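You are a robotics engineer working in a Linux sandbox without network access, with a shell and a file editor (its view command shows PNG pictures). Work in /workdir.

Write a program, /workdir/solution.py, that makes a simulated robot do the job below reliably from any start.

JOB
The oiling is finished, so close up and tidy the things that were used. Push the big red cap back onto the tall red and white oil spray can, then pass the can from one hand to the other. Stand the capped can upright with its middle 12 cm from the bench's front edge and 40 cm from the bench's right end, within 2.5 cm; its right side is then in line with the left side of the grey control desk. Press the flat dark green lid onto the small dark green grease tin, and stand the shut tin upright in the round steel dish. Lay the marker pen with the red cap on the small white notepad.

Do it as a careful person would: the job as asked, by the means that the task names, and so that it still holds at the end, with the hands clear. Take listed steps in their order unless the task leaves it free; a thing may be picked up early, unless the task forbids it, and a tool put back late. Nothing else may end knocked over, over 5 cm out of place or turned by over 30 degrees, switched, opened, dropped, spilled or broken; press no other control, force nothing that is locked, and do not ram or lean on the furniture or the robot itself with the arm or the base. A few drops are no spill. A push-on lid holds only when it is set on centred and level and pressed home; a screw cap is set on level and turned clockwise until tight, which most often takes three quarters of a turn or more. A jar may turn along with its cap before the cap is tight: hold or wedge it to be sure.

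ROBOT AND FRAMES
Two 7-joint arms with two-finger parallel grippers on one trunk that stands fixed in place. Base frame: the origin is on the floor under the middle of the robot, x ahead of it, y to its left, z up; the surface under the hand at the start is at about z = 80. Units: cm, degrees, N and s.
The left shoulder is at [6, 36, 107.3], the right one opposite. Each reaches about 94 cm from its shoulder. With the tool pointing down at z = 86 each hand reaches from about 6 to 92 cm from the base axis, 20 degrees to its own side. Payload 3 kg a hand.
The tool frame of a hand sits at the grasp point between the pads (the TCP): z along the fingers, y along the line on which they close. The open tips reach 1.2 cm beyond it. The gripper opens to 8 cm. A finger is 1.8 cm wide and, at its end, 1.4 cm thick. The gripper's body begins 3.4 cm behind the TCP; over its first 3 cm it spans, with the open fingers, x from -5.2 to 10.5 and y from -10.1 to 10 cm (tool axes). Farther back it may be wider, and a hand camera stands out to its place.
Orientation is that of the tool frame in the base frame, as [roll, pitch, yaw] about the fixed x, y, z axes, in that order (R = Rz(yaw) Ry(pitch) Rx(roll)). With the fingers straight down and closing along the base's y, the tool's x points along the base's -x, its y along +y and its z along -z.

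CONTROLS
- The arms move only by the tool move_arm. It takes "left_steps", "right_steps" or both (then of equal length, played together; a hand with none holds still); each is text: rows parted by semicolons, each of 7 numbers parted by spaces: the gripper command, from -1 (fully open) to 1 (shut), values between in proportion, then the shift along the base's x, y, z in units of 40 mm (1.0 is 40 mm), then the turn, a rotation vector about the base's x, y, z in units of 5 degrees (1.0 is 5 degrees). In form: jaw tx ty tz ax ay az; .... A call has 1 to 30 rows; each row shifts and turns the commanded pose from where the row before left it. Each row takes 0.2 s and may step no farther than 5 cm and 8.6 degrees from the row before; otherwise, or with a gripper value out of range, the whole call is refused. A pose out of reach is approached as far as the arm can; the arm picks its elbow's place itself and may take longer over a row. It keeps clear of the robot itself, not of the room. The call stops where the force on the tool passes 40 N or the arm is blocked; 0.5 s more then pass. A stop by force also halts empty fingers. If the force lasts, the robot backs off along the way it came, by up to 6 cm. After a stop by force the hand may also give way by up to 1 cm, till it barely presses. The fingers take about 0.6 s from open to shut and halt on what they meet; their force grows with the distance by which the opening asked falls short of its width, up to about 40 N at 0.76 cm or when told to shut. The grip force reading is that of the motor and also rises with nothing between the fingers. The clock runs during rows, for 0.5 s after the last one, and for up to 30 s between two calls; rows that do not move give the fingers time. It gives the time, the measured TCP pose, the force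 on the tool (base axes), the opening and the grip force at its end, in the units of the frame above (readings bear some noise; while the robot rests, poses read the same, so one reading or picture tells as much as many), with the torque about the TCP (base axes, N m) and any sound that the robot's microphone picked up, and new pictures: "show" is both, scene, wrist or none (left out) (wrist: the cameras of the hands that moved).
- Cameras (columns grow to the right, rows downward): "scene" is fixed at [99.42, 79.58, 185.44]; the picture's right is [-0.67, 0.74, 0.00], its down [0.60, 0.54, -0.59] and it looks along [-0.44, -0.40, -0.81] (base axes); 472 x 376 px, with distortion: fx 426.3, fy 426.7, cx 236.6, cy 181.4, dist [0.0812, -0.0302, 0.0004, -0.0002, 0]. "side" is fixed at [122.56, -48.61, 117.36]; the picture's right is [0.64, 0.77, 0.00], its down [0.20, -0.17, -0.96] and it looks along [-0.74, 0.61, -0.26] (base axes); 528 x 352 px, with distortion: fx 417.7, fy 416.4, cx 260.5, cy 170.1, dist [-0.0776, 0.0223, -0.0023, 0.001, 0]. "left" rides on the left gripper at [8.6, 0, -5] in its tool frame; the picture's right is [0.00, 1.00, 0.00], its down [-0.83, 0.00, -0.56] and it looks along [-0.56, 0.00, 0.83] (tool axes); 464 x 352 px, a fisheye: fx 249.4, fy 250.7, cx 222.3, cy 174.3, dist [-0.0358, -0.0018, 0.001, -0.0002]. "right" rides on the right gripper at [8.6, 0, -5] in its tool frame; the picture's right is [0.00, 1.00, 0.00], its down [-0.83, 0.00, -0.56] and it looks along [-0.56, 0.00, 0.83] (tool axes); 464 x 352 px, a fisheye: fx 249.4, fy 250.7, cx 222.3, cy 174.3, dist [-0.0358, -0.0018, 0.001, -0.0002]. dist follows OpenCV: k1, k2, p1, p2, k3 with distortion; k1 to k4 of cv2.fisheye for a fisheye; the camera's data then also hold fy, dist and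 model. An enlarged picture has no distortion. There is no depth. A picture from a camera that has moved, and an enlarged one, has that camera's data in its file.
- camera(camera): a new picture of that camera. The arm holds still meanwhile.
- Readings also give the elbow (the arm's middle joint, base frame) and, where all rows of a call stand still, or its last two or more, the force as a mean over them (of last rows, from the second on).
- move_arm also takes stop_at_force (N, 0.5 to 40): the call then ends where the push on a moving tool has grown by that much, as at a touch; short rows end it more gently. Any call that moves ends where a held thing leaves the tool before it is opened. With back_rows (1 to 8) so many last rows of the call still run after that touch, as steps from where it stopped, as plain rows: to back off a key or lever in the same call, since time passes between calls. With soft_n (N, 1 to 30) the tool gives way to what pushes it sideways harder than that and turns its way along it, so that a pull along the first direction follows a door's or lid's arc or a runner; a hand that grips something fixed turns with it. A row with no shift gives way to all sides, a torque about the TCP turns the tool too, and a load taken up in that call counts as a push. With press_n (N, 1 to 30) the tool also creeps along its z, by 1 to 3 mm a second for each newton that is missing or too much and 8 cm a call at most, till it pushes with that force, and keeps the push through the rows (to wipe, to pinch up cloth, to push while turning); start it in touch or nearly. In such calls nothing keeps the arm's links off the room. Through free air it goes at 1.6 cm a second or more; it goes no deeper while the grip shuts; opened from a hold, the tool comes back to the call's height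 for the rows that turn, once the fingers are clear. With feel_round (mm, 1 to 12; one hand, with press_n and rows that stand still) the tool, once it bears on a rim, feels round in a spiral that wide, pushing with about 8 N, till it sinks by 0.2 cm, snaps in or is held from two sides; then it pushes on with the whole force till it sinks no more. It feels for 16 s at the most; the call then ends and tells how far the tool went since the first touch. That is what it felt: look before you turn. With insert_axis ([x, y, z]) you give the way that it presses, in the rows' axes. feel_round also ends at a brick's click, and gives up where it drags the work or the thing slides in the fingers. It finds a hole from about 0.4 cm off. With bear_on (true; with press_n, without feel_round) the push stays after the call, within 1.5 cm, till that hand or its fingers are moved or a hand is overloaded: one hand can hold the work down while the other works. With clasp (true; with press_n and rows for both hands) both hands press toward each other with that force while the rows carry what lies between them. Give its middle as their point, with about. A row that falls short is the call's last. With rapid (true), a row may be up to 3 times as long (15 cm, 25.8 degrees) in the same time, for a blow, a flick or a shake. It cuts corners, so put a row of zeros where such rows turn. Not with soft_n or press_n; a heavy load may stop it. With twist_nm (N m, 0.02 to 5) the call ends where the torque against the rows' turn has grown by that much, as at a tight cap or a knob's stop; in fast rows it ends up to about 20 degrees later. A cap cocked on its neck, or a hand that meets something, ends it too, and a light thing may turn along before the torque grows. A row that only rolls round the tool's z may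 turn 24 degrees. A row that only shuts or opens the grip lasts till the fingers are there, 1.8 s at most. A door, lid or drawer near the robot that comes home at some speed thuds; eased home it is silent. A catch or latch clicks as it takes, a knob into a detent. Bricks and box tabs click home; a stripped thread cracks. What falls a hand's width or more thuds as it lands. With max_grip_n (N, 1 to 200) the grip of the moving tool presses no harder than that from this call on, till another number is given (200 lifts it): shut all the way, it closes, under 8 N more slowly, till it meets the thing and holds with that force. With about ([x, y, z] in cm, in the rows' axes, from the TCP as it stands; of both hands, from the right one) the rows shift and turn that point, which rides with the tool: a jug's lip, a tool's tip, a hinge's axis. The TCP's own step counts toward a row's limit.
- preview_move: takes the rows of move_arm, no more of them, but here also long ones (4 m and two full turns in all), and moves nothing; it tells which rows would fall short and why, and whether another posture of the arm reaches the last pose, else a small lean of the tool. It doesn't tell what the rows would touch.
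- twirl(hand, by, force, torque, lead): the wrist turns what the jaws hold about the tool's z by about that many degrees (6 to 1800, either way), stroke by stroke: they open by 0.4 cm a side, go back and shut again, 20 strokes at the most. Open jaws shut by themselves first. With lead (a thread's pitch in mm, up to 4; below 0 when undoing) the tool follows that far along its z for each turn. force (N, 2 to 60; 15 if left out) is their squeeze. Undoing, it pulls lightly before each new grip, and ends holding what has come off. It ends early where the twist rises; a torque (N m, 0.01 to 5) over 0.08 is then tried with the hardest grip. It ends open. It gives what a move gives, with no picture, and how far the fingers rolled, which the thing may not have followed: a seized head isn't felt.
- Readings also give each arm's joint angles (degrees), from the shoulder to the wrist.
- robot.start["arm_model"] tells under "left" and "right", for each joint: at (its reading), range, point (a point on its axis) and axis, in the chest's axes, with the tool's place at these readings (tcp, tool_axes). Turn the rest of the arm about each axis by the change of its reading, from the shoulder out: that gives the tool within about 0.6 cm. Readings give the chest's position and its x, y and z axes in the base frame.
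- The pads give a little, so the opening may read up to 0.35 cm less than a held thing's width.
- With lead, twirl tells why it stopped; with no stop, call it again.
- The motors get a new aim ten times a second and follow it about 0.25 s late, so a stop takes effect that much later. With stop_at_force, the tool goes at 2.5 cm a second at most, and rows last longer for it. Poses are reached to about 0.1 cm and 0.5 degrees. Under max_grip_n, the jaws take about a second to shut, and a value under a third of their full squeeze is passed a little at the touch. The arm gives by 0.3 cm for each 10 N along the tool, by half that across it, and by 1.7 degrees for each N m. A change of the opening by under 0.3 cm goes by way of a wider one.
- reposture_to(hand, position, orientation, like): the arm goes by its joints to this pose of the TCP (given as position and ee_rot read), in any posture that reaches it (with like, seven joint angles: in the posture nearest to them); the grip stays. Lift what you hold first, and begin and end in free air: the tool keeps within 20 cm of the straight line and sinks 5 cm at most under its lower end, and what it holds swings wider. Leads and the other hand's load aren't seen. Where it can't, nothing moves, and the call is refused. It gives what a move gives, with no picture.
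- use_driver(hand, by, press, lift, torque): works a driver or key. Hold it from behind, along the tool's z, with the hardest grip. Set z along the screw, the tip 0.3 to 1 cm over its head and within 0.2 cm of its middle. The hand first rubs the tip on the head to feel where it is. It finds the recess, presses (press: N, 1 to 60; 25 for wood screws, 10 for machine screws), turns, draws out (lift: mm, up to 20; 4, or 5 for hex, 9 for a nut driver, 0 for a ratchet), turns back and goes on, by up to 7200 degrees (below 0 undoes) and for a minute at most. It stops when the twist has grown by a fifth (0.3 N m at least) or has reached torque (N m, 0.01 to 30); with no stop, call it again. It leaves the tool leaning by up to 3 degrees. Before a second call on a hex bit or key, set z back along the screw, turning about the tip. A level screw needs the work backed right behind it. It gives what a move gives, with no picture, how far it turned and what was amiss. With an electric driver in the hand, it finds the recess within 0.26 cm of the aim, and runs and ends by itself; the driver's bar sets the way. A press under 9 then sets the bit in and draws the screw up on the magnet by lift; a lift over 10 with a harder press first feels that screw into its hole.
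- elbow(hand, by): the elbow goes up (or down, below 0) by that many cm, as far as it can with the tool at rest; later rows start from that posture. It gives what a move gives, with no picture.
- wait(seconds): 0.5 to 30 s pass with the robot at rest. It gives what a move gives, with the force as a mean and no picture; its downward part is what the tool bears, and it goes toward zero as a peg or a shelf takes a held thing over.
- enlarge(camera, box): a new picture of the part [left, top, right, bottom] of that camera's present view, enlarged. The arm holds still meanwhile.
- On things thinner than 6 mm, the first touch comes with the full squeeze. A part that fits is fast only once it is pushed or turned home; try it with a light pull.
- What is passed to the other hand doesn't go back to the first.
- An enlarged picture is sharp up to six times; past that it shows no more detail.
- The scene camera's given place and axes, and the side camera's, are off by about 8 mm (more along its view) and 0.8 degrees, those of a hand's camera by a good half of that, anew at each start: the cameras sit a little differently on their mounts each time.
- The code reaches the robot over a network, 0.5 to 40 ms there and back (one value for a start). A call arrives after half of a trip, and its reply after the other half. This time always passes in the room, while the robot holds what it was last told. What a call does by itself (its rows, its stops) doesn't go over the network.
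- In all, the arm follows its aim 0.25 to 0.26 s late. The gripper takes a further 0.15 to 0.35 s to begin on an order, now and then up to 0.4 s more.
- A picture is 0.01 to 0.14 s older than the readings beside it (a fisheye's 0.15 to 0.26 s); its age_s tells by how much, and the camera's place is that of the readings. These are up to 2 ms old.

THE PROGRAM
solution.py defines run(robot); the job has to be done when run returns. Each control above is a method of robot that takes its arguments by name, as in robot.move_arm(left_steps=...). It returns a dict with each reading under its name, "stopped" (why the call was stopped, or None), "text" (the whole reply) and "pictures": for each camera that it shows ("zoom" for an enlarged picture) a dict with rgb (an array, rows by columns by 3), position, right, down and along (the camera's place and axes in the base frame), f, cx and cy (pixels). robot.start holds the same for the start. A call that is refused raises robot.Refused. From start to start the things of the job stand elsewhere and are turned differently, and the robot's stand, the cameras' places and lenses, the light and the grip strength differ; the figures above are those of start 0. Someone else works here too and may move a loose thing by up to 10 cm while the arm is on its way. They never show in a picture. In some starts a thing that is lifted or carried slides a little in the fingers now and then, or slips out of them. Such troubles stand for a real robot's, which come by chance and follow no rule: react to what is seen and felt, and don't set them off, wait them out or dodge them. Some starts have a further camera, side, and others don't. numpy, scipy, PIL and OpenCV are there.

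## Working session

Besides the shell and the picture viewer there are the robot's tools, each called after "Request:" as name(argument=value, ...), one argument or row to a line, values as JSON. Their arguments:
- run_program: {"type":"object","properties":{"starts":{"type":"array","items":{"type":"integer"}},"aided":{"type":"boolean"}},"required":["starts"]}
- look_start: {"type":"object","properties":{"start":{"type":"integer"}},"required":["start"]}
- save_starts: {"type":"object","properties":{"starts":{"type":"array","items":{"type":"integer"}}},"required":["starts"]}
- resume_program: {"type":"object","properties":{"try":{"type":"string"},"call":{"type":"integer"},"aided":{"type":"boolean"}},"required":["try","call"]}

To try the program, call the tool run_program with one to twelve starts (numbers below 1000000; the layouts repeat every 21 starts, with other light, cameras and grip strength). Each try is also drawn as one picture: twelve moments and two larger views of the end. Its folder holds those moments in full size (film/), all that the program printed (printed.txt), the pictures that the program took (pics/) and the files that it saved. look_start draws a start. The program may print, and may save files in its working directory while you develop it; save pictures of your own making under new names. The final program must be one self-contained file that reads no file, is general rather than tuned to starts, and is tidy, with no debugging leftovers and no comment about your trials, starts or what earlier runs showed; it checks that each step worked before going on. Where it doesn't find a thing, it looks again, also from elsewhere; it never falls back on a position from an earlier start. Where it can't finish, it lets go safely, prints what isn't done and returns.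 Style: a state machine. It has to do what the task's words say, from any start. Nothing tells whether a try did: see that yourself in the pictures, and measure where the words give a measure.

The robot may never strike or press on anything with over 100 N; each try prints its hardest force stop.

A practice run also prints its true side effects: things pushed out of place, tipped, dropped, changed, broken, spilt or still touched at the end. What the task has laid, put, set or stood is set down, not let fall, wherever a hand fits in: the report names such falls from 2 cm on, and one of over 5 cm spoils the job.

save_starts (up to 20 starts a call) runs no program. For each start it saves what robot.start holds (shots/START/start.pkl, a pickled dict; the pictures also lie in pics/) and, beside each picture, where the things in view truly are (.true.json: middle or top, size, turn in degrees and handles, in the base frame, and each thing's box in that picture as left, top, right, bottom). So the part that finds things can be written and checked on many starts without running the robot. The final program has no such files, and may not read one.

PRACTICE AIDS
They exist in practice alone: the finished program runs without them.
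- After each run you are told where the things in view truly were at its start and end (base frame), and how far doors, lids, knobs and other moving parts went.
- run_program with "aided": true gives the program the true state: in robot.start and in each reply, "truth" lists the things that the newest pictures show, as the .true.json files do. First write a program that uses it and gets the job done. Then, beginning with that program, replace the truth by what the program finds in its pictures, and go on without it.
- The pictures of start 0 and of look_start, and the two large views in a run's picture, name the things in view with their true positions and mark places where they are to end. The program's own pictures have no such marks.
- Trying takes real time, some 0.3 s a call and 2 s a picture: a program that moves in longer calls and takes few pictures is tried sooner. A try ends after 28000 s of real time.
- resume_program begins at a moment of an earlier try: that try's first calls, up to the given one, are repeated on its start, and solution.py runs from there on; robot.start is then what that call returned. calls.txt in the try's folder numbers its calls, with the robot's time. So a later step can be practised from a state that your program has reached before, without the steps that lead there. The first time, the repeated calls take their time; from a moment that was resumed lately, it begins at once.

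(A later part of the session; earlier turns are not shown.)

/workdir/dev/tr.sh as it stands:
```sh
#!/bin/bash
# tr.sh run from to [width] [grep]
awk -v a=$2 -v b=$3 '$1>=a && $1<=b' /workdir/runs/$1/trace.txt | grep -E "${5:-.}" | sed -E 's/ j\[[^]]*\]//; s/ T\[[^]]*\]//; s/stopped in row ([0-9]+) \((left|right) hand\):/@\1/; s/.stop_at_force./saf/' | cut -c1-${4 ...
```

Request:
run_program(
  starts=[1,2,4,10,11,12,14,16,18,6,9,17],
  aided=true,
)

```text
start 1: the program ran to its end; ended at 409 s after 227 calls; force stops 0; side effects: none; picture: runs/039_start1/film.png
truly, at the start (base frame, cm): penetrating oil can middle [76.2, 18.0, 88.1], turned -90.0 degrees; front of the bench top [68.2, 30.0, 80.0], turned -90.0 degrees; grease tin middle [74.0, -4.4, 82.5], turned 156.0 degrees; parts dish top [63.3, 11.2, 81.4], turned -98.0 degrees; marker pen middle [78.0, -26.0, 80.9], turned -90.0 degrees; pad of test records middle [61.7, -21.4, 80.4], turned 86.0 degrees; grease tin lid middle [77.0, -12.0, 80.5], turned -90.0 degrees; steel parts dish middle [63.3, 11.2, 82.1], turned -98.0 degrees; lid middle [75.0, 30.0, 82.3], turned -90.0 degrees; tray of finished cylinders middle [89.2, -25.5, 80.6], turned -90.0 degrees; end cap middle [91.5, -25.6, 82.9], turned -50.0 degrees
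truly, at the end (base frame, cm): penetrating oil can middle [66.4, -9.9, 88.1], turned -171.0 degrees; front of the bench top [68.2, 30.0, 80.0], turned -90.0 degrees; grease tin middle [63.3, 11.3, 83.9], turned 36.0 degrees; parts dish top [63.3, 11.2, 81.4], turned -98.0 degrees; marker pen middle [61.6, -21.4, 81.7], turned -95.0 degrees; pad of test records middle [61.7, -21.4, 80.4], turned 86.0 degrees
truly, parts that move: upper coils slides from 0 (shut) to 8 (open) mm: 0 at the start, 0 to 0 on the way, 0 at the end; spring feeder slide slides from 0 (shut) to 66 (open) mm: 0 at the start, 0 to 0 on the way, 0 at the end
The job is done.

start 2: the program ran to its end; ended at 553 s after 307 calls; force stops 0; side effects: none; picture: runs/039_start2/film.png
truly, at the start (base frame, cm): penetrating oil can middle [74.3, 24.3, 88.1], turned -111.0 degrees; front of the bench top [63.2, 40.0, 80.0], turned -90.0 degrees; grease tin middle [73.7, 5.7, 82.5], turned -139.0 degrees; parts dish top [60.8, 14.9, 81.4], turned -178.0 degrees; marker pen middle [73.0, -16.0, 80.9], turned -90.0 degrees; pad of test records middle [64.1, -16.6, 80.4], turned -111.0 degrees; grease tin lid middle [72.0, -2.0, 80.5], turned -90.0 degrees; end cap middle [86.5, -15.6, 82.9], turned -50.0 degrees; end cap middle [86.7, -10.6, 82.9], turned -90.0 degrees; end cap middle [86.7, -20.6, 82.9], turned -10.0 degrees; tray of finished cylinders middle [84.2, -15.5, 80.6], turned -90.0 degrees; finished cylinder middle [86.5, -15.6, 81.5], turned -50.0 degrees; finished cylinder middle [86.7, -10.6, 81.5], turned -90.0 degrees; finished cylinder middle [86.7, -20.6, 81.5], turned -10.0 degrees; lid middle [70.0, 40.0, 82.3], turned -90.0 degrees; reject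 tray middle [84.2, -32.0, 80.6], turned -90.0 degrees
truly, at the end (base frame, cm): penetrating oil can middle [61.1, 0.0, 88.1], turned 159.0 degrees; front of the bench top [63.2, 40.0, 80.0], turned -90.0 degrees; grease tin middle [60.7, 14.9, 83.9], turned 180.0 degrees; parts dish top [60.8, 14.9, 81.4], turned -178.0 degrees; marker pen middle [64.2, -16.6, 81.7], turned -112.0 degrees; pad of test records middle [64.1, -16.6, 80.4], turned -111.0 degrees; grease tin lid middle [60.7, 14.9, 86.2], turned 76.0 degrees
truly, parts that move: spring feeder slide slides from 0 (shut) to 66 (open) mm: 0 at the start, 0 to 0 on the way, 0 at the end; cap pusher slides from 0 (shut) to 83 (open) mm: 0 at the start, 0 to 0 on the way, 0 at the end; upper coils slides from 0 (shut) to 8 (open) mm: 0 at the start, 0 to 0 on the way, 0 at the end
cap_can: the cap slipped out of the left hand
   at call 64
shut_tin: the lid slipped out of the right hand
   at call 169
The job is done.

start 4: the program ran to its end; ended at 343 s after 203 calls; force stops 0; side effects: none; picture: runs/039_start4/film.png
truly, at the start (base frame, cm): penetrating oil can middle [66.2, 18.0, 88.1], turned -90.0 degrees; front of the bench top [58.2, 30.0, 80.0], turned -90.0 degrees; grease tin middle [69.1, -5.2, 82.5], turned -87.0 degrees; parts dish top [51.1, 3.0, 81.4], turned -92.0 degrees; marker pen middle [68.0, -26.0, 80.9], turned -90.0 degrees; pad of test records middle [58.4, -22.6, 80.4], turned 161.0 degrees; lid middle [65.0, 30.0, 82.3], turned -90.0 degrees; steel parts dish middle [51.1, 3.0, 82.1], turned -92.0 degrees; grease tin lid middle [67.0, -12.0, 80.5], turned -90.0 degrees; spring feeder slide middle [92.0, 17.5, 82.6], slid to 0.0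 (shut 0.0, open 6.6)
truly, at the end (base frame, cm): penetrating oil can middle [56.3, -9.6, 88.1], turned -150.0 degrees; front of the bench top [58.2, 30.0, 80.0], turned -90.0 degrees; grease tin middle [51.1, 3.0, 83.9], turned -116.0 degrees; parts dish top [51.1, 3.0, 81.4], turned -92.0 degrees; marker pen middle [58.5, -22.4, 81.7], turned 146.0 degrees; pad of test records middle [58.5, -22.6, 80.4], turned 161.0 degrees; lid middle [56.3, -9.6, 95.3], turned -135.0 degrees
truly, parts that move: spring feeder slide slides from 0 (shut) to 66 (open) mm: 0 at the start, 0 to 0 on the way, 0 at the end; upper coils slides from 0 (shut) to 8 (open) mm: 0 at the start, 0 to 0 on the way, 0 at the end
The job is done.

start 10: the program ran to its end; ended at 411 s after 228 calls; force stops 0; side effects: none; picture: runs/039_start10/film.png
truly, at the start (base frame, cm): penetrating oil can middle [69.6, 29.5, 88.1], turned 10.0 degrees; front of the bench top [63.2, 40.0, 80.0], turned -90.0 degrees; grease tin middle [71.9, 4.4, 82.5], turned -101.0 degrees; parts dish top [61.2, 17.0, 81.4], turned -90.0 degrees; marker pen middle [72.7, -13.0, 80.9], turned -59.0 degrees; pad of test records middle [58.6, -16.5, 80.4], turned 46.0 degrees; grease tin lid middle [72.0, -2.0, 80.5], turned -90.0 degrees; end cap middle [86.5, -15.6, 82.9], turned -50.0 degrees; lid middle [70.0, 40.0, 82.3], turned -90.0 degrees; end cap middle [86.7, -10.7, 82.9], turned -90.0 degrees; end cap middle [86.7, -20.7, 82.9], turned -10.0 degrees; steel parts dish middle [61.2, 17.0, 82.1], turned -90.0 degrees; tray of finished cylinders middle [84.2, -15.5, 80.6], turned -90.0 degrees; finished cylinder middle [86.5, -15.6, 81.5], turned -50.0 degrees; finished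 cylinder middle [86.7, -10.7, 81.5], turned -90.0 degrees; finished cylinder middle [86.7, -20.7, 81.5], turned -10.0 degrees
truly, at the end (base frame, cm): penetrating oil can middle [60.6, 0.0, 88.1], turned -50.0 degrees; front of the bench top [63.2, 40.0, 80.0], turned -90.0 degrees; grease tin middle [60.9, 16.8, 83.9], turned -130.0 degrees; parts dish top [61.2, 17.0, 81.4], turned -90.0 degrees; marker pen middle [58.6, -16.6, 81.7], turned -133.0 degrees; pad of test records middle [58.6, -16.5, 80.4], turned 46.0 degrees; grease tin lid middle [60.9, 16.8, 86.2], turned -149.0 degrees
truly, parts that move: spring feeder slide slides from 0 (shut) to 66 (open) mm: 0 at the start, 0 to 0 on the way, 0 at the end; upper coils slides from 0 (shut) to 8 (open) mm: 0 at the start, 0 to 0 on the way, 0 at the end
The job is done.

start 11: the program ran to its end; ended at 770 s after 395 calls; force stops 0; side effects: grease tin tipped; picture: runs/039_start11/film.png
truly, at the start (base frame, cm): penetrating oil can middle [76.2, 23.0, 88.1], turned -90.0 degrees; front of the bench top [68.2, 35.0, 80.0], turned -90.0 degrees; grease tin middle [81.7, 1.8, 82.5], turned -152.0 degrees; parts dish top [66.2, 12.0, 81.4], turned -90.0 degrees; marker pen middle [74.3, -20.3, 80.9], turned 97.0 degrees; pad of test records middle [59.9, -21.5, 80.4], turned -138.0 degrees; grease tin lid middle [77.0, -7.0, 80.5], turned -90.0 degrees; lid middle [75.0, 35.0, 82.3], turned -90.0 degrees; steel parts dish middle [66.2, 12.0, 82.1], turned -90.0 degrees
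truly, at the end (base frame, cm): penetrating oil can middle [65.4, -5.2, 88.1], turned -135.0 degrees; front of the bench top [68.2, 35.0, 80.0], turned -90.0 degrees; grease tin middle [66.0, 12.1, 84.1], turned -115.0 degrees; parts dish top [66.2, 12.0, 81.4], turned -90.0 degrees; marker pen middle [59.9, -21.6, 81.8], turned 42.0 degrees; pad of test records middle [59.9, -21.5, 80.4], turned -138.0 degrees
truly, parts that move: upper coils slides from 0 (shut) to 8 (open) mm: 0 at the start, 0 to 0 on the way, 0 at the end; spring feeder slide slides from 0 (shut) to 66 (open) mm: 0 at the start, 0 to 0 on the way, 0 at the end
make_room: the lid slipped out of the right hand
   at call 69
pass_can: the can slipped out of the left hand
   at call 164
stow_tin: the tin slipped out of the right hand
   at call 271
make_room: the tin is not seen where it was
   at call 294
The job is done.

start 12: the program ran to its end; ended at 434 s after 233 calls; force stops 0; side effects: none; picture: runs/039_start12/film.png
truly, at the start (base frame, cm): penetrating oil can middle [75.7, 25.4, 88.1], turned 79.0 degrees; front of the bench top [63.2, 40.0, 80.0], turned -90.0 degrees; grease tin middle [52.7, 0.8, 82.5], turned 6.0 degrees; parts dish top [56.2, 21.3, 81.4], turned -32.0 degrees; marker pen middle [70.0, -6.9, 80.9], turned -178.0 degrees; pad of test records middle [55.9, -13.1, 80.4], turned -77.0 degrees; steel parts dish middle [56.2, 21.3, 82.1], turned -32.0 degrees; grease tin lid middle [72.0, -2.0, 80.5], turned -90.0 degrees; lid middle [70.0, 40.0, 82.3], turned -90.0 degrees
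truly, at the end (base frame, cm): penetrating oil can middle [61.3, 0.5, 88.1], turned 20.0 degrees; front of the bench top [63.2, 40.0, 80.0], turned -90.0 degrees; grease tin middle [55.8, 21.4, 83.9], turned 6.0 degrees; parts dish top [56.2, 21.3, 81.4], turned -32.0 degrees; marker pen middle [56.0, -13.2, 81.7], turned 103.0 degrees; pad of test records middle [55.9, -13.1, 80.4], turned -77.0 degrees; grease tin lid middle [55.8, 21.4, 86.2], turned 180.0 degrees; steel parts dish middle [56.2, 21.3, 82.1], turned -32.0 degrees
truly, parts that move: upper coils slides from 0 (shut) to 8 (open) mm: 0 at the start, 0 to 0 on the way, 0 at the end; spring feeder slide slides from 0 (shut) to 66 (open) mm: 0 at the start, 0 to 0 on the way, 0 at the end
The job is done.

start 14: the program ran to its end; ended at 418 s after 227 calls; force stops 0; side effects: none; picture: runs/039_start14/film.png
truly, at the start (base frame, cm): penetrating oil can middle [66.2, 28.0, 88.1], turned -90.0 degrees; front of the bench top [58.2, 40.0, 80.0], turned -90.0 degrees; grease tin middle [63.6, 5.4, 82.5], turned -56.0 degrees; parts dish top [52.9, 25.9, 81.4], turned 175.0 degrees; marker pen middle [68.0, -16.0, 80.9], turned -90.0 degrees; pad of test records middle [50.2, -15.2, 80.4], turned -60.0 degrees; steel parts dish middle [52.9, 25.9, 82.1], turned 175.0 degrees; grease tin lid middle [67.0, -2.0, 80.5], turned -90.0 degrees; end cap middle [81.7, -20.7, 82.9], turned -10.0 degrees; end cap middle [81.5, -15.6, 82.9], turned -50.0 degrees; end cap middle [81.7, -10.7, 82.9], turned -90.0 degrees; tray of finished cylinders middle [79.2, -15.5, 80.6], turned -90.0 degrees; finished cylinder middle [81.7, -20.7, 81.5], turned -10.0 degrees; finished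 cylinder middle [81.5, -15.6, 81.5], turned -50.0 degrees; finished cylinder middle [81.7, -10.7, 81.5], turned -90.0 degrees; reject tray middle [79.2, -32.0, 80.6], turned -90.0 degrees
truly, at the end (base frame, cm): penetrating oil can middle [56.5, -0.2, 88.1], turned -151.0 degrees; front of the bench top [58.2, 40.0, 80.0], turned -90.0 degrees; grease tin middle [52.9, 25.9, 83.9], turned 49.0 degrees; parts dish top [52.9, 25.9, 81.4], turned 175.0 degrees; marker pen middle [50.2, -15.3, 81.7], turned -60.0 degrees; pad of test records middle [50.2, -15.2, 80.4], turned -60.0 degrees; grease tin lid middle [52.9, 25.9, 86.2], turned -46.0 degrees; steel parts dish middle [52.9, 25.9, 82.1], turned 175.0 degrees
truly, parts that move: spring feeder slide slides from 0 (shut) to 66 (open) mm: 0 at the start, 0 to 0 on the way, 0 at the end; upper coils slides from 0 (shut) to 8 (open) mm: 0 at the start, 0 to 0 on the way, 0 at the end
The job is done.

start 16: the program ran to its end; ended at 507 s after 278 calls; force stops 0; side effects: none; picture: runs/039_start16/film.png
truly, at the start (base frame, cm): penetrating oil can middle [80.2, 23.7, 88.1], turned 51.0 degrees; front of the bench top [68.2, 35.0, 80.0], turned -90.0 degrees; grease tin middle [75.4, 11.2, 82.5], turned -123.0 degrees; parts dish top [62.5, 15.3, 81.4], turned -5.0 degrees; marker pen middle [78.0, -21.0, 80.9], turned -90.0 degrees; pad of test records middle [68.7, -20.8, 80.4], turned -173.0 degrees; grease tin lid middle [77.0, -7.0, 80.5], turned -90.0 degrees; steel parts dish middle [62.5, 15.3, 82.1], turned -5.0 degrees; end cap middle [91.7, -15.7, 82.9], turned -90.0 degrees; end cap middle [91.5, -20.6, 82.9], turned -50.0 degrees; tray of finished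 cylinders middle [89.2, -20.5, 80.6], turned -90.0 degrees; end cap middle [91.7, -25.7, 82.9], turned -10.0 degrees; finished cylinder middle [91.7, -15.7, 81.5], turned -90.0 degrees; finished cylinder middle [91.5, -20.6, 81.5], turned -50.0 degrees
truly, at the end (base frame, cm): penetrating oil can middle [66.2, -5.1, 88.1], turned -48.0 degrees; front of the bench top [68.2, 35.0, 80.0], turned -90.0 degrees; grease tin middle [62.6, 15.5, 83.9], turned -123.0 degrees; parts dish top [62.5, 15.3, 81.4], turned -5.0 degrees; marker pen middle [68.7, -20.9, 81.7], turned 8.0 degrees; pad of test records middle [68.7, -20.8, 80.4], turned -173.0 degrees; grease tin lid middle [62.6, 15.5, 86.2], turned -107.0 degrees
truly, parts that move: upper coils slides from 0 (shut) to 8 (open) mm: 0 at the start, 0 to 0 on the way, 0 at the end; spring feeder slide slides from 0 (shut) to 66 (open) mm: 0 at the start, 0 to 0 on the way, 0 at the end
shut_tin: the lid slipped out of the right hand
   at call 143
The job is done.

start 18: the program ran to its end; ended at 401 s after 214 calls; force stops 0; side effects: none; picture: runs/039_start18/film.png
truly, at the start (base frame, cm): penetrating oil can middle [80.9, 28.7, 88.1], turned 111.0 degrees; front of the bench top [68.2, 40.0, 80.0], turned -90.0 degrees; grease tin middle [79.1, 9.6, 82.5], turned 180.0 degrees; parts dish top [60.0, 21.5, 81.4], turned 99.0 degrees; marker pen middle [76.8, -16.1, 80.9], turned -129.0 degrees; pad of test records middle [66.2, -15.0, 80.4], turned -90.0 degrees; steel parts dish middle [60.0, 21.5, 82.1], turned 99.0 degrees; grease tin lid middle [77.0, -2.0, 80.5], turned -90.0 degrees; lid middle [75.0, 40.0, 82.3], turned -90.0 degrees; end cap middle [91.5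, -15.6, 82.9], turned -50.0 degrees; end cap middle [91.7, -10.7, 82.9], turned -90.0 degrees; tray of finished cylinders middle [89.2, -15.5, 80.6], turned -90.0 degrees; end cap middle [91.7, -20.7, 82.9], turned -10.0 degrees
truly, at the end (base frame, cm): penetrating oil can middle [66.2, 0.2, 88.1], turned 10.0 degrees; front of the bench top [68.2, 40.0, 80.0], turned -90.0 degrees; grease tin middle [59.9, 21.6, 83.9], turned -179.0 degrees; parts dish top [60.0, 21.5, 81.4], turned 99.0 degrees; marker pen middle [65.9, -15.0, 81.7], turned -90.0 degrees; pad of test records middle [66.2, -15.0, 80.4], turned -90.0 degrees; grease tin lid middle [59.9, 21.6, 86.2], turned -134.0 degrees; steel parts dish middle [60.0, 21.5, 82.1], turned 99.0 degrees
truly, parts that move: spring feeder slide slides from 0 (shut) to 66 (open) mm: 0 at the start, 0 to 0 on the way, 0 at the end; upper coils slides from 0 (shut) to 8 (open) mm: 0 at the start, 0 to 0 on the way, 0 at the end
The job is done.

start 6: the program ran to its end; ended at 352 s after 205 calls; force stops 0; side effects: none; picture: runs/039_start6/film.png
truly, at the start (base frame, cm): penetrating oil can middle [68.6, 27.3, 88.1], turned -82.0 degrees; front of the bench top [58.2, 40.0, 80.0], turned -90.0 degrees; grease tin middle [64.5, 11.9, 82.5], turned -69.0 degrees; parts dish top [52.3, 25.5, 81.4], turned 91.0 degrees; marker pen middle [68.0, -16.0, 80.9], turned -90.0 degrees; pad of test records middle [51.5, -11.5, 80.4], turned -155.0 degrees; steel parts dish middle [52.3, 25.5, 82.1], turned 91.0 degrees; lid middle [65.0, 40.0, 82.3], turned -90.0 degrees; grease tin lid middle [67.0, -2.0, 80.5], turned -90.0 degrees; end cap middle [81.5, -15.6, 82.9], turned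 -50.0 degrees; end cap middle [81.7, -10.7, 82.9], turned -90.0 degrees; end cap middle [81.7, -20.7, 82.9], turned -10.0 degrees; tray of finished cylinders middle [79.2, -15.5, 80.6], turned -90.0 degrees; finished cylinder middle [81.5, -15.6, 81.5], turned -50.0 degrees; finished cylinder middle [81.7, -10.7, 81.5], turned -90.0 degrees; finished cylinder middle [81.7, -20.7, 81.5], turned -10.0 degrees
truly, at the end (base frame, cm): penetrating oil can middle [56.4, 0.2, 88.1], turned -143.0 degrees; front of the bench top [58.2, 40.0, 80.0], turned -90.0 degrees; grease tin middle [51.9, 25.5, 83.9], turned -84.0 degrees; parts dish top [52.3, 25.5, 81.4], turned 91.0 degrees; marker pen middle [51.6, -11.6, 81.7], turned 25.0 degrees; pad of test records middle [51.6, -11.5, 80.4], turned -155.0 degrees; grease tin lid middle [51.9, 25.5, 86.2], turned -30.0 degrees; steel parts dish middle [52.3, 25.5, 82.1], turned 91.0 degrees
truly, parts that move: spring feeder slide slides from 0 (shut) to 66 (open) mm: 0 at the start, 0 to 0 on the way, 0 at the end; cap pusher slides from 0 (shut) to 83 (open) mm: 0 at the start, 0 to 0 on the way, 0 at the end; upper coils slides from 0 (shut) to 8 (open) mm: 0 at the start, 0 to 0 on the way, 0 at the end
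The job is done.

start 9: the program ran to its end; ended at 349 s after 212 calls; force stops 0; side effects: none; picture: runs/039_start9/film.png
truly, at the start (base frame, cm): penetrating oil can middle [74.6, 23.2, 88.1], turned -75.0 degrees; front of the bench top [63.2, 35.0, 80.0], turned -90.0 degrees; grease tin middle [75.9, 4.6, 82.5], turned -75.0 degrees; parts dish top [56.5, 19.1, 81.4], turned 89.0 degrees; marker pen middle [51.6, -17.1, 80.9], turned 105.0 degrees; pad of test records middle [64.9, -19.4, 80.4], turned 33.0 degrees; steel parts dish middle [56.5, 19.1, 82.1], turned 89.0 degrees; lid middle [70.0, 35.0, 82.3], turned -90.0 degrees; grease tin lid middle [72.0, -7.0, 80.5], turned -90.0 degrees; end cap middle [86.5, -20.6, 82.9], turned -50.0 degrees; end cap middle [86.7, -15.6, 82.9], turned -90.0 degrees; tray of finished cylinders middle [84.2, -20.5, 80.6], turned -90.0 degrees; end cap middle [86.7, -25.6, 82.9], turned -10.0 degrees
truly, at the end (base frame, cm): penetrating oil can middle [61.2, -5.0, 88.1], turned -135.0 degrees; front of the bench top [63.2, 35.0, 80.0], turned -90.0 degrees; grease tin middle [56.0, 19.2, 83.9], turned -90.0 degrees; parts dish top [56.5, 19.1, 81.4], turned 89.0 degrees; marker pen middle [65.2, -19.5, 81.7], turned 48.0 degrees; pad of test records middle [64.9, -19.4, 80.4], turned 33.0 degrees; grease tin lid middle [56.0, 19.2, 86.2], turned 15.0 degrees; steel parts dish middle [56.5, 19.1, 82.1], turned 89.0 degrees
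truly, parts that move: spring feeder slide slides from 0 (shut) to 66 (open) mm: 0 at the start, 0 to 0 on the way, 0 at the end; cap pusher slides from 0 (shut) to 83 (open) mm: 0 at the start, 0 to 0 on the way, 0 at the end; upper coils slides from 0 (shut) to 8 (open) mm: 0 at the start, 0 to 0 on the way, 0 at the end
The job is done.

start 17: the program ran to its end; ended at 358 s after 212 calls; force stops 0; side effects: none; picture: runs/039_start17/film.png
truly, at the start (base frame, cm): penetrating oil can middle [72.3, 22.6, 88.1], turned 133.0 degrees; front of the bench top [63.2, 35.0, 80.0], turned -90.0 degrees; grease tin middle [75.6, 3.2, 82.5], turned -143.0 degrees; parts dish top [56.0, 11.7, 81.4], turned 20.0 degrees; marker pen middle [72.3, -18.7, 80.9], turned -69.0 degrees; pad of test records middle [57.2, -20.5, 80.4], turned -106.0 degrees; lid middle [70.0, 35.0, 82.3], turned -90.0 degrees; steel parts dish middle [56.0, 11.7, 82.1], turned 20.0 degrees; grease tin lid middle [72.0, -7.0, 80.5], turned -90.0 degrees; end cap middle [86.5, -20.6, 82.9], turned -50.0 degrees; tray of finished cylinders middle [84.2, -20.5, 80.6], turned -90.0 degrees; end cap middle [86.7, -25.7, 82.9], turned -10.0 degrees; end cap middle [86.7, -15.7, 82.9], turned -90.0 degrees; finished cylinder middle [86.5, -20.6, 81.5], turned -50.0 degrees; finished cylinder middle [86.7, -25.7, 81.5], turned -10.0 degrees; finished cylinder middle [86.7, -15.7, 81.5], turned -90.0 degrees
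truly, at the end (base frame, cm): penetrating oil can middle [61.2, -4.8, 88.1], turned 73.0 degrees; front of the bench top [63.2, 35.0, 80.0], turned -90.0 degrees; grease tin middle [55.9, 11.7, 83.9], turned -144.0 degrees; parts dish top [56.0, 11.7, 81.4], turned 20.0 degrees; marker pen middle [57.5, -20.1, 81.7], turned 73.0 degrees; pad of test records middle [57.2, -20.5, 80.4], turned -106.0 degrees; grease tin lid middle [55.9, 11.7, 86.2], turned 29.0 degrees
truly, parts that move: spring feeder slide slides from 0 (shut) to 66 (open) mm: 0 at the start, 0 to 0 on the way, 0 at the end; upper coils slides from 0 (shut) to 8 (open) mm: 0 at the start, 0 to 0 on the way, 0 at the end
The job is done.
```

```bash
cd /workdir; dev/tr.sh 039_start11 255 400 230 | grep -vE "pic (left|right) (survey|review)" | head -170
```

```text
255 t494.6 shut_tin/join/let_go/set_opening r n1  -> [58.65, 1.78, 85.82] [-179.8, 7.9, 135.1] w6.31 F[-0.15, -0.12, 0.21]  
256 t495.8 shut_tin/join/rise/move r n3  -> [58.49, 1.82, 90.18] [-179.7, 7.9, 135.1] w6.31 F[-0.6, -0.3, -0.5]  
257 t496.4 shut_tin/join/rise/move r n1  -> [58.61, 1.74, 90.82] [179.7, 7.9, 135.0] w6.31 F[0.9, -0.4, -0.7]  
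258 t497.1 shut_tin/join/rise/look_again r n1  -> [58.61, 1.75, 90.79] [179.7, 7.9, 135.0] w6.31 F[-0.4, 0.01, -0.32]  
259 pic right shut_tin/join/rise/look_again
259   seen tin [-0.2  -0.04] missing []
260 t502.9 stow_tin/pick/travel/move r n24  -> [58.52, 1.67, 101.03] [179.9, -8.2, -90.1] w6.88 F[-0.1, -0.9, -0.2]  
261 t503.6 stow_tin/pick/travel/descend/move r n1  -> [58.52, 1.69, 101.04] [179.9, -8.1, -90.3] w6.88 F[-0.3, 0.5, 0.5]  
262 t508.3 stow_tin/pick/travel/descend/feel r n21 {saf: 5.0} -> [58.57, 1.68, 90.98] [179.9, -8.1, -90.3] w6.88 F[-0.5, 0.3, 0.5]  
263 t509.0 stow_tin/pick/look_again r n1  -> [58.58, 1.67, 90.95] [179.9, -8.1, -90.3] w6.88 F[-0.16, -0.36, 0.27]  
264 pic right stow_tin/pick/look_again
264   seen tin [-0.05 -0.1 ] missing []
265 t509.9 stow_tin/pick/descend/move r n1  -> [58.73, 1.54, 90.97] [179.9, -8.1, -90.3] w6.88 F[0.0, 0.1, 0.3]  
266 t512.0 stow_tin/pick/descend/feel r n8 {saf: 5.0} -> [58.7, 1.69, 87.42] [179.9, -8.1, -90.3] w6.88 F[-0.2, -0.4, 1.0]  
267 t512.7 stow_tin/pick/look_again r n1  -> [58.7, 1.69, 87.43] [179.9, -8.1, -90.3] w6.88 F[-0.06, 0.01, 0.0]  
268 pic right stow_tin/pick/look_again
268   seen tin [-0.07 -0.13] missing []
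269 t514.9 stow_tin/pick/feel r n8 {saf: 5.0} -> [58.62, 1.61, 84.77] [179.9, -8.2, -90.3] w6.88 F[-0.3, 0.2, -0.5]  
270 t516.7 stow_tin/pick/close/set_opening r n1  -> [58.62, 1.61, 84.79] [179.9, -8.1, -90.3] w4.62 F[-0.19, 0.13, 0.01]  
270   route tin 1.7s (59 2 h0.0) (59 2 h0.0) (59 2 h9.3) (59 2 h9.3) (59 2 h10.8) (64 9 h10.8) (64 9 h9.3) (65 10 h9.3) (65 10 h7.1) (66 12 h7.1) (66 12 h7.1)
271 t521.5 stow_tin/bring/travel/move r n24  -> [59.04, 1.95, 95.37] [179.9, -8.1, -90.3] w0.00 F[-0.7, -0.3, -0.1] @13 the held thing left the tool 
272 t522.2 draw_back/draw_back/halt l n1  -> [42.13, 46.1, 109.94] [179.7, -0.2, 179.5] w7.92 F[-0.24, 0.27, -0.21]  
273 t522.9 draw_back/draw_back/halt r n1  -> [59.02, 1.94, 95.4] [179.9, -8.1, -90.3] w0.00 F[-0.1, 0.13, -0.04]  
274 t524.3 draw_back/draw_back/set_opening r n1  -> [59.02, 1.94, 95.4] [179.9, -8.1, -90.3] w1.19 F[-0.04, 0.01, -0.05]  
275 t525.8 draw_back/draw_back/withdraw/move r n5  -> [58.92, 2.98, 103.01] [179.9, -8.1, -90.3] w1.19 F[-0.1, -0.5, 0.1]  
276 t529.7 survey/look_round/travel/move r n16  -> [67.19, -30.9, 113.26] [-179.9, -25.9, -179.9] w7.99 F[0.1, -0.5, -0.9]  
277 t530.4 survey/look_round r n1  -> [67.19, -30.89, 113.25] [-179.9, -25.8, -179.9] w7.99 F[-0.12, 0.04, 0.3]  
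279 t533.1 survey/look_round/travel/move r n9  -> [67.21, -6.62, 113.26] [-179.9, -26.0, 149.7] w7.99 F[-0.5, -0.6, 0.2]  
280 t533.8 survey/look_round r n1  -> [67.21, -6.61, 113.29] [180.0, -25.9, 149.8] w7.99 F[0.26, 0.11, 0.2]  
282 t537.2 survey/look_round/travel/park/move r n14  -> [42.0, -46.0, 110.23] [179.8, 0.0, -179.9] w7.99 F[-0.1, 0.6, 0.2]  
283 t538.2 elbow r [-5.44, -43.32, 137.31] -> [-5.23, -41.34, 137.64] [42.06, -46.02, 110.25] [179.9, -0.2, 179.9] None {'right hand out of reach, approached as far as the arm can': 'row 1'}
284 t541.4 survey/look_round/travel/move l n13  -> [66.45, 12.93, 112.89] [180.0, -17.9, -179.7] w7.92 F[-0.1, 0.3, -0.2]  
285 t542.1 survey/look_round l n1  -> [66.45, 12.94, 112.85] [-179.9, -18.0, -179.8] w7.92 F[-0.01, -0.05, 0.16]  
287 t545.3 survey/look_round/travel/move l n9  -> [70.65, 37.34, 113.23] [180.0, -26.3, 149.9] w7.92 F[0.0, -0.3, 0.0]  
288 t546.8 survey/look_round l n1  -> [70.64, 37.33, 113.23] [180.0, -26.3, 149.9] w7.92 F[-0.06, -0.19, 0.02]  
289   seen dish [ 0.13 -0.05], pad [-0.24 -0.24], can [-0.13  0.03], tin [-0.25 -0.11] tilt 180, pen [ 0.02 -0.12] tilt 90 missing []
290 t568.1 make_room/pick/travel/move l n14  -> [64.96, 1.9, 101.02] [-179.9, 25.8, 90.0] w6.86 F[0.2, 0.1, 0.0]  
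291 t568.8 make_room/pick/travel/descend/move l n1  -> [64.96, 1.94, 100.99] [-179.8, 26.0, 90.2] w6.86 F[0.5, 0.3, 0.0]  
292 t573.5 make_room/pick/travel/descend/feel l n21 {saf: 5.0} -> [64.99, 1.85, 90.96] [-179.8, 26.0, 90.2] w6.86 F[0.5, 0.5, 0.5]  
293 t574.2 make_room/pick/look_again l n1  -> [64.99, 1.86, 90.99] [-179.8, 26.0, 90.2] w6.86 F[0.15, 0.14, 0.11]  
294 pic left make_room/pick/look_again
294   seen tin [-0.25 -0.11] tilt 180 missing ['tin']
295 t575.1 draw_back/draw_back/halt l n1  -> [64.99, 1.86, 90.99] [-179.8, 26.0, 90.2] w6.86 F[-0.4, 0.11, -0.1]  
296 t576.2 draw_back/draw_back/set_opening l n1  -> [64.99, 1.86, 90.99] [-179.8, 26.0, 90.2] w7.97 F[-0.15, 0.01, -0.02]  
297 t577.7 draw_back/draw_back/withdraw/move l n5  -> [65.08, 4.87, 97.77] [-179.8, 26.0, 90.2] w7.97 F[-0.2, -0.1, -0.3]  
298 t578.4 draw_back/draw_back/halt r n1  -> [42.07, -45.99, 110.28] [180.0, -0.2, 179.9] w7.99 F[-0.32, -0.31, 0.06]  
299 t582.2 survey/look_round/travel/park/move l n16  -> [41.97, 45.87, 110.02] [180.0, -0.1, -179.9] w7.97 F[0.1, -0.4, -0.3]  
300 t583.6 elbow l [3.17, 17.61, 134.22] -> [-1.59, 27.16, 137.84] [41.98, 45.87, 109.97] [179.8, -0.2, 179.9] None {'left hand out of reach, approached as far as the arm can': 'row 1'}
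301 t586.4 survey/look_round/travel/move r n10  -> [67.37, -31.16, 112.62] [-179.9, -25.6, 179.9] w7.99 F[0.2, 0.5, -0.8]  
302 t587.1 survey/look_round/travel/move r n1  -> [67.25, -31.12, 113.35] [-179.9, -26.2, 179.8] w7.99 F[0.6, 0.1, -0.4]  
303 t587.8 survey/look_round r n1  -> [67.25, -31.12, 113.33] [-179.9, -26.2, 179.8] w7.99 F[0.23, -0.11, 0.07]  
305 t590.6 survey/look_round/travel/move r n9  -> [66.96, -6.56, 113.4] [179.9, -26.1, 150.1] w7.99 F[0.4, 0.6, 0.0]  
306 t591.3 survey/look_round r n1  -> [67.04, -6.62, 113.37] [179.8, -26.0, 150.1] w7.99 F[-0.38, 0.2, 0.03]  
308 t594.7 survey/look_round/travel/park/move r n14  -> [41.83, -45.73, 110.09] [180.0, -0.1, -179.5] w7.99 F[0.9, -0.5, -0.1]  
309 t596.1 elbow r [-5.56, -43.91, 136.6] -> [-4.07, -35.78, 138.23] [41.86, -45.72, 110.11] [-179.9, -0.3, -179.7] None {'right hand out of reach, approached as far as the arm can': 'row 1'}
310 t599.3 survey/look_round/travel/move l n13  -> [66.37, 13.19, 113.01] [179.9, -17.8, -180.0] w7.97 F[-0.4, 0.5, -0.1]  
311 t600.0 survey/look_round l n1  -> [66.4, 13.22, 112.97] [180.0, -17.8, 179.9] w7.97 F[-0.16, -0.13, -0.16]  
313 t602.5 survey/look_round/travel/move l n9  -> [70.66, 37.34, 113.28] [-179.8, -25.8, 149.9] w7.97 F[0.1, 0.8, -0.3]  
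314 t603.2 survey/look_round l n1  -> [70.63, 37.29, 113.26] [-179.9, -25.9, 150.0] w7.97 F[-0.06, 0.14, 0.18]  
315   seen dish [ 0.15 -0.05], pad [-0.24 -0.24], can [ 0.36 -0.01], tin [-0.28 -0.09] tilt 180, pen [ 0.02 -0.15] tilt 90 missing []
316 t628.1 make_room/pick/travel/move l n14  -> [64.57, 1.94, 101.02] [-179.8, 26.0, 90.0] w6.85 F[-0.3, -0.1, -0.1]  
317 t628.8 make_room/pick/travel/descend/move l n1  -> [64.64, 2.04, 101.0] [-179.7, 26.2, 90.2] w6.85 F[-0.2, 0.6, 0.2]  
318 t633.5 make_room/pick/travel/descend/feel l n21 {saf: 5.0} -> [64.91, 1.99, 90.99] [-179.7, 26.3, 90.2] w6.85 F[-0.2, 0.0, -0.1]  
319 t634.2 make_room/pick/look_again l n1  -> [64.92, 2.01, 90.99] [-179.7, 26.2, 90.2] w6.85 F[0.28, -0.08, 0.15]  
320 pic left make_room/pick/look_again
320   seen tin [ 0.07 -0.06] tilt 180 missing []
321 t635.1 make_room/pick/descend/move l n1  -> [65.33, 2.03, 90.96] [-179.7, 26.3, 90.2] w6.85 F[-0.2, 0.5, -0.3]  
322 t637.2 make_room/pick/descend/feel l n8 {saf: 5.0} -> [65.24, 2.02, 87.45] [-179.7, 26.3, 90.2] w6.85 F[0.3, -0.2, 0.1]  
323 t637.9 make_room/pick/look_again l n1  -> [65.25, 2.04, 87.46] [-179.7, 26.2, 90.2] w6.85 F[-0.01, -0.25, -0.06]  
324 pic left make_room/pick/look_again
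324   seen tin [ 0.07 -0.06] tilt 180 missing ['tin']
325 t640.1 make_room/pick/feel l n8 {saf: 5.0} -> [65.25, 2.08, 84.9] [-179.7, 26.3, 90.1] w6.85 F[1.7, 0.2, 0.0]  
326 t640.8 make_room/pick/settle l n1  -> [65.34, 2.02, 84.76] [180.0, 25.9, 90.0] w6.85 F[0.1, -0.5, 0.7]  
327 t642.4 make_room/pick/close/set_opening l n1  -> [65.34, 2.01, 84.78] [179.9, 25.9, 90.0] w4.42 F[-0.02, -0.11, -0.01]  
327   route tin 2.1s (65 2 h0.0) (65 2 h0.0) (65 2 h6.3) (66 2 h6.3) (66 2 h8.3) (66 2 h8.3) (66 2 h9.3) (69 2 h9.3) (69 2 h9.3) (73 0 h9.3) (73 0 h9.3) (74 1 h9.3) (74 1 h3.3) (76 2 h3.3) (76 2 h2.3) (76 2 h2.3) (76 2 h2.3)
328 t649.8 make_room/put/travel/move l n24  -> [74.16, 1.04, 94.04] [180.0, 25.9, 78.1] w4.39 F[1.0, -0.1, -0.8]  
329 t652.1 make_room/put/travel/move l n9  -> [76.33, 2.15, 86.98] [180.0, 26.0, 75.1] w4.39 F[0.8, 0.2, -1.1]  
330 t654.8 make_room/put/set_down/lower/feel l n13 {saf: 3.0} -> [76.41, 2.2, 84.83] [179.9, 26.0, 75.1] w4.39 F[0.5, 0.8, 0.3] @11 touch 
331 t655.7 make_room/put/set_down/lower/let_go/set_opening l n1  -> [76.45, 2.28, 84.81] [179.9, 26.0, 75.1] w5.88 F[0.04, 0.21, 0.0]  
332 t656.8 make_room/put/set_down/rise/move l n3  -> [76.52, 2.46, 90.76] [179.9, 26.0, 75.1] w5.88 F[-0.6, -0.3, -0.4]  
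333 t657.5 make_room/put/set_down/rise/look_again l n1  -> [76.51, 2.46, 90.74] [179.9, 26.1, 75.1] w5.88 F[0.1, 0.21, 0.14]  
334 pic left make_room/put/set_down/rise/look_again
334   seen tin [0.07 0.  ] tilt 180 missing []
335 t662.9 stow_tin/pick/travel/move l n18  -> [76.5, 2.06, 101.16] [-179.6, 0.0, 164.9] w6.84 F[-0.2, 0.0, 0.2]  
336 t664.3 stow_tin/pick/travel/descend/move l n1  -> [76.5, 2.06, 101.25] [-179.6, 0.0, 164.9] w6.84 F[1.1, -0.8, -0.3]  
337 t669.0 stow_tin/pick/travel/descend/feel l n21 {saf: 5.0} -> [76.62, 2.19, 90.92] [-179.6, 0.0, 164.9] w6.84 F[-1.1, 0.2, -0.1]  
338 t669.7 stow_tin/pick/look_again l n1  -> [76.62, 2.19, 90.92] [-179.6, 0.0, 164.9] w6.84 F[-0.03, -0.48, -0.21]  
339 pic left stow_tin/pick/look_again
339   seen tin [0.12 0.03] tilt 180 missing []
340 t670.6 stow_tin/pick/descend/move l n1  -> [76.62, 2.19, 90.92] [-179.6, 0.0, 164.9] w6.84 F[0.3, 0.3, -1.1]  
341 t672.5 stow_tin/pick/descend/feel l n7 {saf: 5.0} -> [76.5, 2.13, 87.33] [-179.6, 0.0, 164.9] w6.84 F[0.4, 0.4, -0.5]  
342 t673.2 stow_tin/pick/look_again l n1  -> [76.52, 2.14, 87.37] [-179.6, 0.0, 164.9] w6.84 F[-0.24, 0.04, -0.21]  
343 pic left stow_tin/pick/look_again
343   seen tin [0.12 0.05] tilt 180 missing []
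344 t675.4 stow_tin/pick/feel l n8 {saf: 5.0} -> [76.56, 2.04, 84.82] [-179.6, 0.0, 164.9] w6.84 F[0.4, -0.3, 0.3]  
345 t677.0 stow_tin/pick/close/set_opening l n1  -> [76.55, 2.04, 84.81] [-179.6, 0.0, 164.9] w4.36 F[0.01, -0.06, -0.09]  
345   route tin 1.2s (77 2 h0.0) (77 2 h0.0) (77 2 h2.2) (79 11 h2.2) (79 11 h2.2) (77 12 h2.2) (77 12 h7.2) (75 14 h7.2) (75 14 h7.2) (70 13 h7.2) (70 13 h7.0) (66 12 h7.0) (66 12 h7.0)
346 t683.5 stow_tin/bring/travel/move l n24  -> [69.77, 12.8, 92.02] [-179.6, 0.0, 164.9] w4.36 F[-0.1, -0.9, -1.2]  
347 t684.8 stow_tin/bring/travel/move l n4  -> [66.45, 11.98, 91.65] [-179.6, 0.0, 165.0] w4.36 F[0.4, 0.1, -1.3]  
348 t685.5 stow_tin/bring/look_again l n1  -> [66.43, 11.96, 91.61] [-179.6, 0.0, 164.9] w4.36 F[0.04, -0.11, -0.84]  
349 pic left stow_tin/bring/look_again held err [-0.08  0.03  0.2 ] tilt 180
349   seen dish [-0.12  0.08] missing []
350 t686.5 stow_tin/move l n1  -> [66.19, 11.91, 91.4] [-179.6, 0.0, 164.9] w4.36 F[0.5, 0.0, -1.3]  
351 t691.7 stow_tin/set_down/lower/feel l n24 {saf: 3.0} -> [66.19, 12.05, 86.22] [-179.6, 0.0, 164.9] w4.36 F[-0.2, -0.2, -0.4] @24 touch 
352 t692.8 stow_tin/set_down/lower/let_go/set_opening l n1  -> [66.19, 12.05, 86.22] [-179.6, 0.0, 164.9] w5.88 F[-0.03, 0.2, 0.06]  
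353 t693.9 stow_tin/set_down/rise/move l n3  -> [66.08, 11.95, 92.14] [179.9, 0.2, 164.9] w5.88 F[0.2, 0.4, -0.5]  
354 t694.6 stow_tin/set_down/rise/look_again l n1  -> [66.09, 11.93, 92.15] [179.9, 0.2, 164.9] w5.88 F[0.13, -0.08, 0.12]  
355 pic left stow_tin/set_down/rise/look_again
355   seen tin [ 0.13 -0.  ] tilt 180 missing []
356 t699.3 lay_pen/pick/travel/park/move l n15  -> [41.9, 45.64, 110.28] [179.7, 0.0, 179.8] w7.96 F[-0.1, -0.5, -0.5]  
357 t700.0 lay_pen/pick/travel/park/move l n1  -> [42.1, 46.1, 109.9] [-179.8, -0.3, -179.7] w7.96 F[1.0, 1.5, -0.2]  
358 t700.8 elbow l [-2.02, 29.3, 138.34] -> [-1.88, 29.28, 137.98] [42.12, 46.06, 109.87] [-179.9, -0.2, -179.7] None {'left hand out of reach, approached as far as the arm can': 'row 1'}
359 t704.8 lay_pen/pick/travel/move r n17  -> [68.95, -25.9, 100.91] [179.8, 0.0, -78.2] w4.00 F[-0.8, -0.1, 0.3]  
360 t705.5 lay_pen/pick/travel/descend/move r n1  -> [69.09, -25.86, 100.84] [179.9, 0.1, -78.4] w4.00 F[0.3, -0.6, 0.5]  
361 t710.8 lay_pen/pick/travel/descend/feel r n24 {saf: 5.0} -> [69.1, -25.99, 89.04] [179.9, 0.1, -78.5] w4.00 F[-0.5, 0.0, 0.3]  
362 t711.9 lay_pen/pick/travel/descend/feel r n3 {saf: 5.0} -> [69.29, -25.86, 87.66] [179.8, 0.1, -78.4] w4.00 F[-0.6, 0.2, -0.3]  
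363 t712.6 lay_pen/pick/look_again r n1  -> [69.29, -25.87, 87.66] [179.9, 0.1, -78.5] w4.00 F[-0.06, -0.03, 0.16]  
364 pic right lay_pen/pick/look_again
364   seen pen [ 0.07 -0.02] tilt 90 missing []
365 t713.6 lay_pen/pick/descend/move r n1  -> [69.28, -25.74, 87.67] [179.9, 0.1, -79.0] w4.00 F[0.1, 0.0, 0.1]  
366 t715.7 lay_pen/pick/descend/feel r n8 {saf: 5.0} -> [69.28, -25.89, 83.89] [179.9, 0.1, -79.0] w4.00 F[-0.7, 0.6, 0.6]  
367 t716.4 lay_pen/pick/look_again r n1  -> [69.28, -25.89, 83.89] [179.9, 0.1, -79.0] w4.00 F[-0.04, -0.29, -0.37]  
368 pic right lay_pen/pick/look_again
368   seen pen [0.07 0.  ] tilt 90 missing []
369 t718.8 lay_pen/pick/feel r n8 {saf: 5.0} -> [69.27, -25.79, 81.55] [179.9, 0.1, -79.0] w4.00 F[0.0, -1.0, 0.1]  
370 t720.0 lay_pen/pick/close/set_opening r n1  -> [69.27, -25.79, 81.55] [179.9, 0.1, -79.0] w1.60 F[0.15, 0.09, 0.08]  
370   route pen 6.2s (69 -26 h0.0) (69 -26 h0.0) (69 -26 h3.0) (69 -26 h3.0) (69 -26 h4.0) (66 -24 h4.0) (66 -24 h4.0) (63 -23 h4.0) (63 -23 h4.0) (60 -22 h4.0) (60 -22 h3.5)
371 t731.6 lay_pen/bring/travel/move r n24  -> [59.74, -21.78, 85.08] [-179.9, 0.1, -137.0] w1.57 F[-0.2, 0.2, -0.5]  
372 t732.3 lay_pen/bring/look_again r n1  -> [59.73, -21.78, 85.08] [-179.9, 0.1, -137.4] w1.57 F[-0.07, -0.02, -0.22]  
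373 pic right lay_pen/bring/look_again held err [-0.02 -0.01 -0.13] tilt 90
373   seen pad [ 0.03 -0.02] missing []
374 t733.2 lay_pen/move r n1  -> [59.92, -21.56, 85.07] [-179.9, 0.0, -137.5] w1.57 F[0.0, 0.8, -0.2]  
375 t736.2 lay_pen/set_down/lower/feel r n15 {saf: 3.0} -> [59.93, -21.53, 82.49] [-179.9, 0.1, -137.5] w1.57 F[0.1, -0.2, 0.5] @12 touch 
376 t737.6 lay_pen/set_down/lower/let_go/set_opening r n1  -> [59.92, -21.53, 82.49] [-179.9, 0.1, -137.5] w2.99 F[-0.19, -0.14, 0.21]  
377 t738.7 lay_pen/set_down/rise/move r n3  -> [59.8, -21.57, 88.09] [-179.9, 0.1, -137.5] w2.99 F[-0.4, -0.6, 0.6]  
378 t739.4 lay_pen/set_down/rise/look_again r n1  -> [59.81, -21.57, 88.09] [-179.9, 0.1, -137.5] w2.99 F[-0.06, -0.13, 0.0]  
379 pic right lay_pen/set_down/rise/look_again
379   seen pen [-0.23 -0.24] tilt 90 missing []
380 t743.0 review/look_round/travel/move r n13  -> [67.22, -30.98, 113.4] [-180.0, -25.7, -179.7] w8.01 F[1.0, 1.1, 0.1]  
381 t743.7 review/look_round r n1  -> [67.27, -31.05, 113.34] [179.7, -25.8, -179.6] w8.01 F[-0.13, 0.1, 0.09]  
383 t746.4 review/look_round/travel/move r n9  -> [66.93, -6.91, 113.16] [179.8, -25.9, 150.2] w8.01 F[-0.2, -0.1, 0.2]  
384 t747.1 review/look_round r n1  -> [66.96, -6.93, 113.13] [179.8, -25.9, 150.3] w8.01 F[-0.08, 0.16, -0.14]  
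386 t750.5 review/look_round/travel/park/move r n14  -> [42.07, -46.03, 109.88] [179.7, 0.2, -179.7] w8.01 F[0.8, 0.2, 0.1]  
387 t752.0 elbow r [-5.68, -43.48, 137.03] -> [-3.45, -34.09, 138.42] [42.13, -45.98, 109.93] [179.9, 0.2, -179.8] None {'right hand out of reach, approached as far as the arm can': 'row 1'}
388 t755.3 review/look_round/travel/move l n13  -> [66.23, 12.88, 113.03] [179.9, -18.0, 179.9] w7.96 F[0.1, -0.2, -1.1]  
389 t756.7 review/look_round l n1  -> [66.17, 12.94, 113.15] [180.0, -17.9, 179.9] w7.96 F[-0.01, -0.29, 0.0]  
391 t759.3 review/look_round/travel/move l n9  -> [70.72, 37.34, 113.38] [-179.9, -26.1, 150.1] w7.96 F[0.5, 0.6, -0.3]  
392 t760.0 review/look_round l n1  -> [70.71, 37.3, 113.33] [-180.0, -26.1, 150.1] w7.96 F[-0.49, -0.09, -0.24]  
393   seen dish [ 0.15 -0.05], pad [-0.2  -0.19], can [-0.14  0.  ], tin [-0.3  -0.15] tilt 180, pen [ 0.02 -0.04] tilt 90 missing []
394 t769.2 finish/park/move l n10  -> [41.98, 46.16, 110.0] [-179.7, 0.1, -179.9] w7.96 F[0.0, -0.1, 0.1]  
395 t770.3 elbow l [-1.49, 26.89, 137.7] -> [-2.15, 30.63, 138.43] [42.02, 46.25, 109.93] [-179.7, -0.1, 180.0] None {'left hand out of reach, approached as far as the arm can': 'row 1'}
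```

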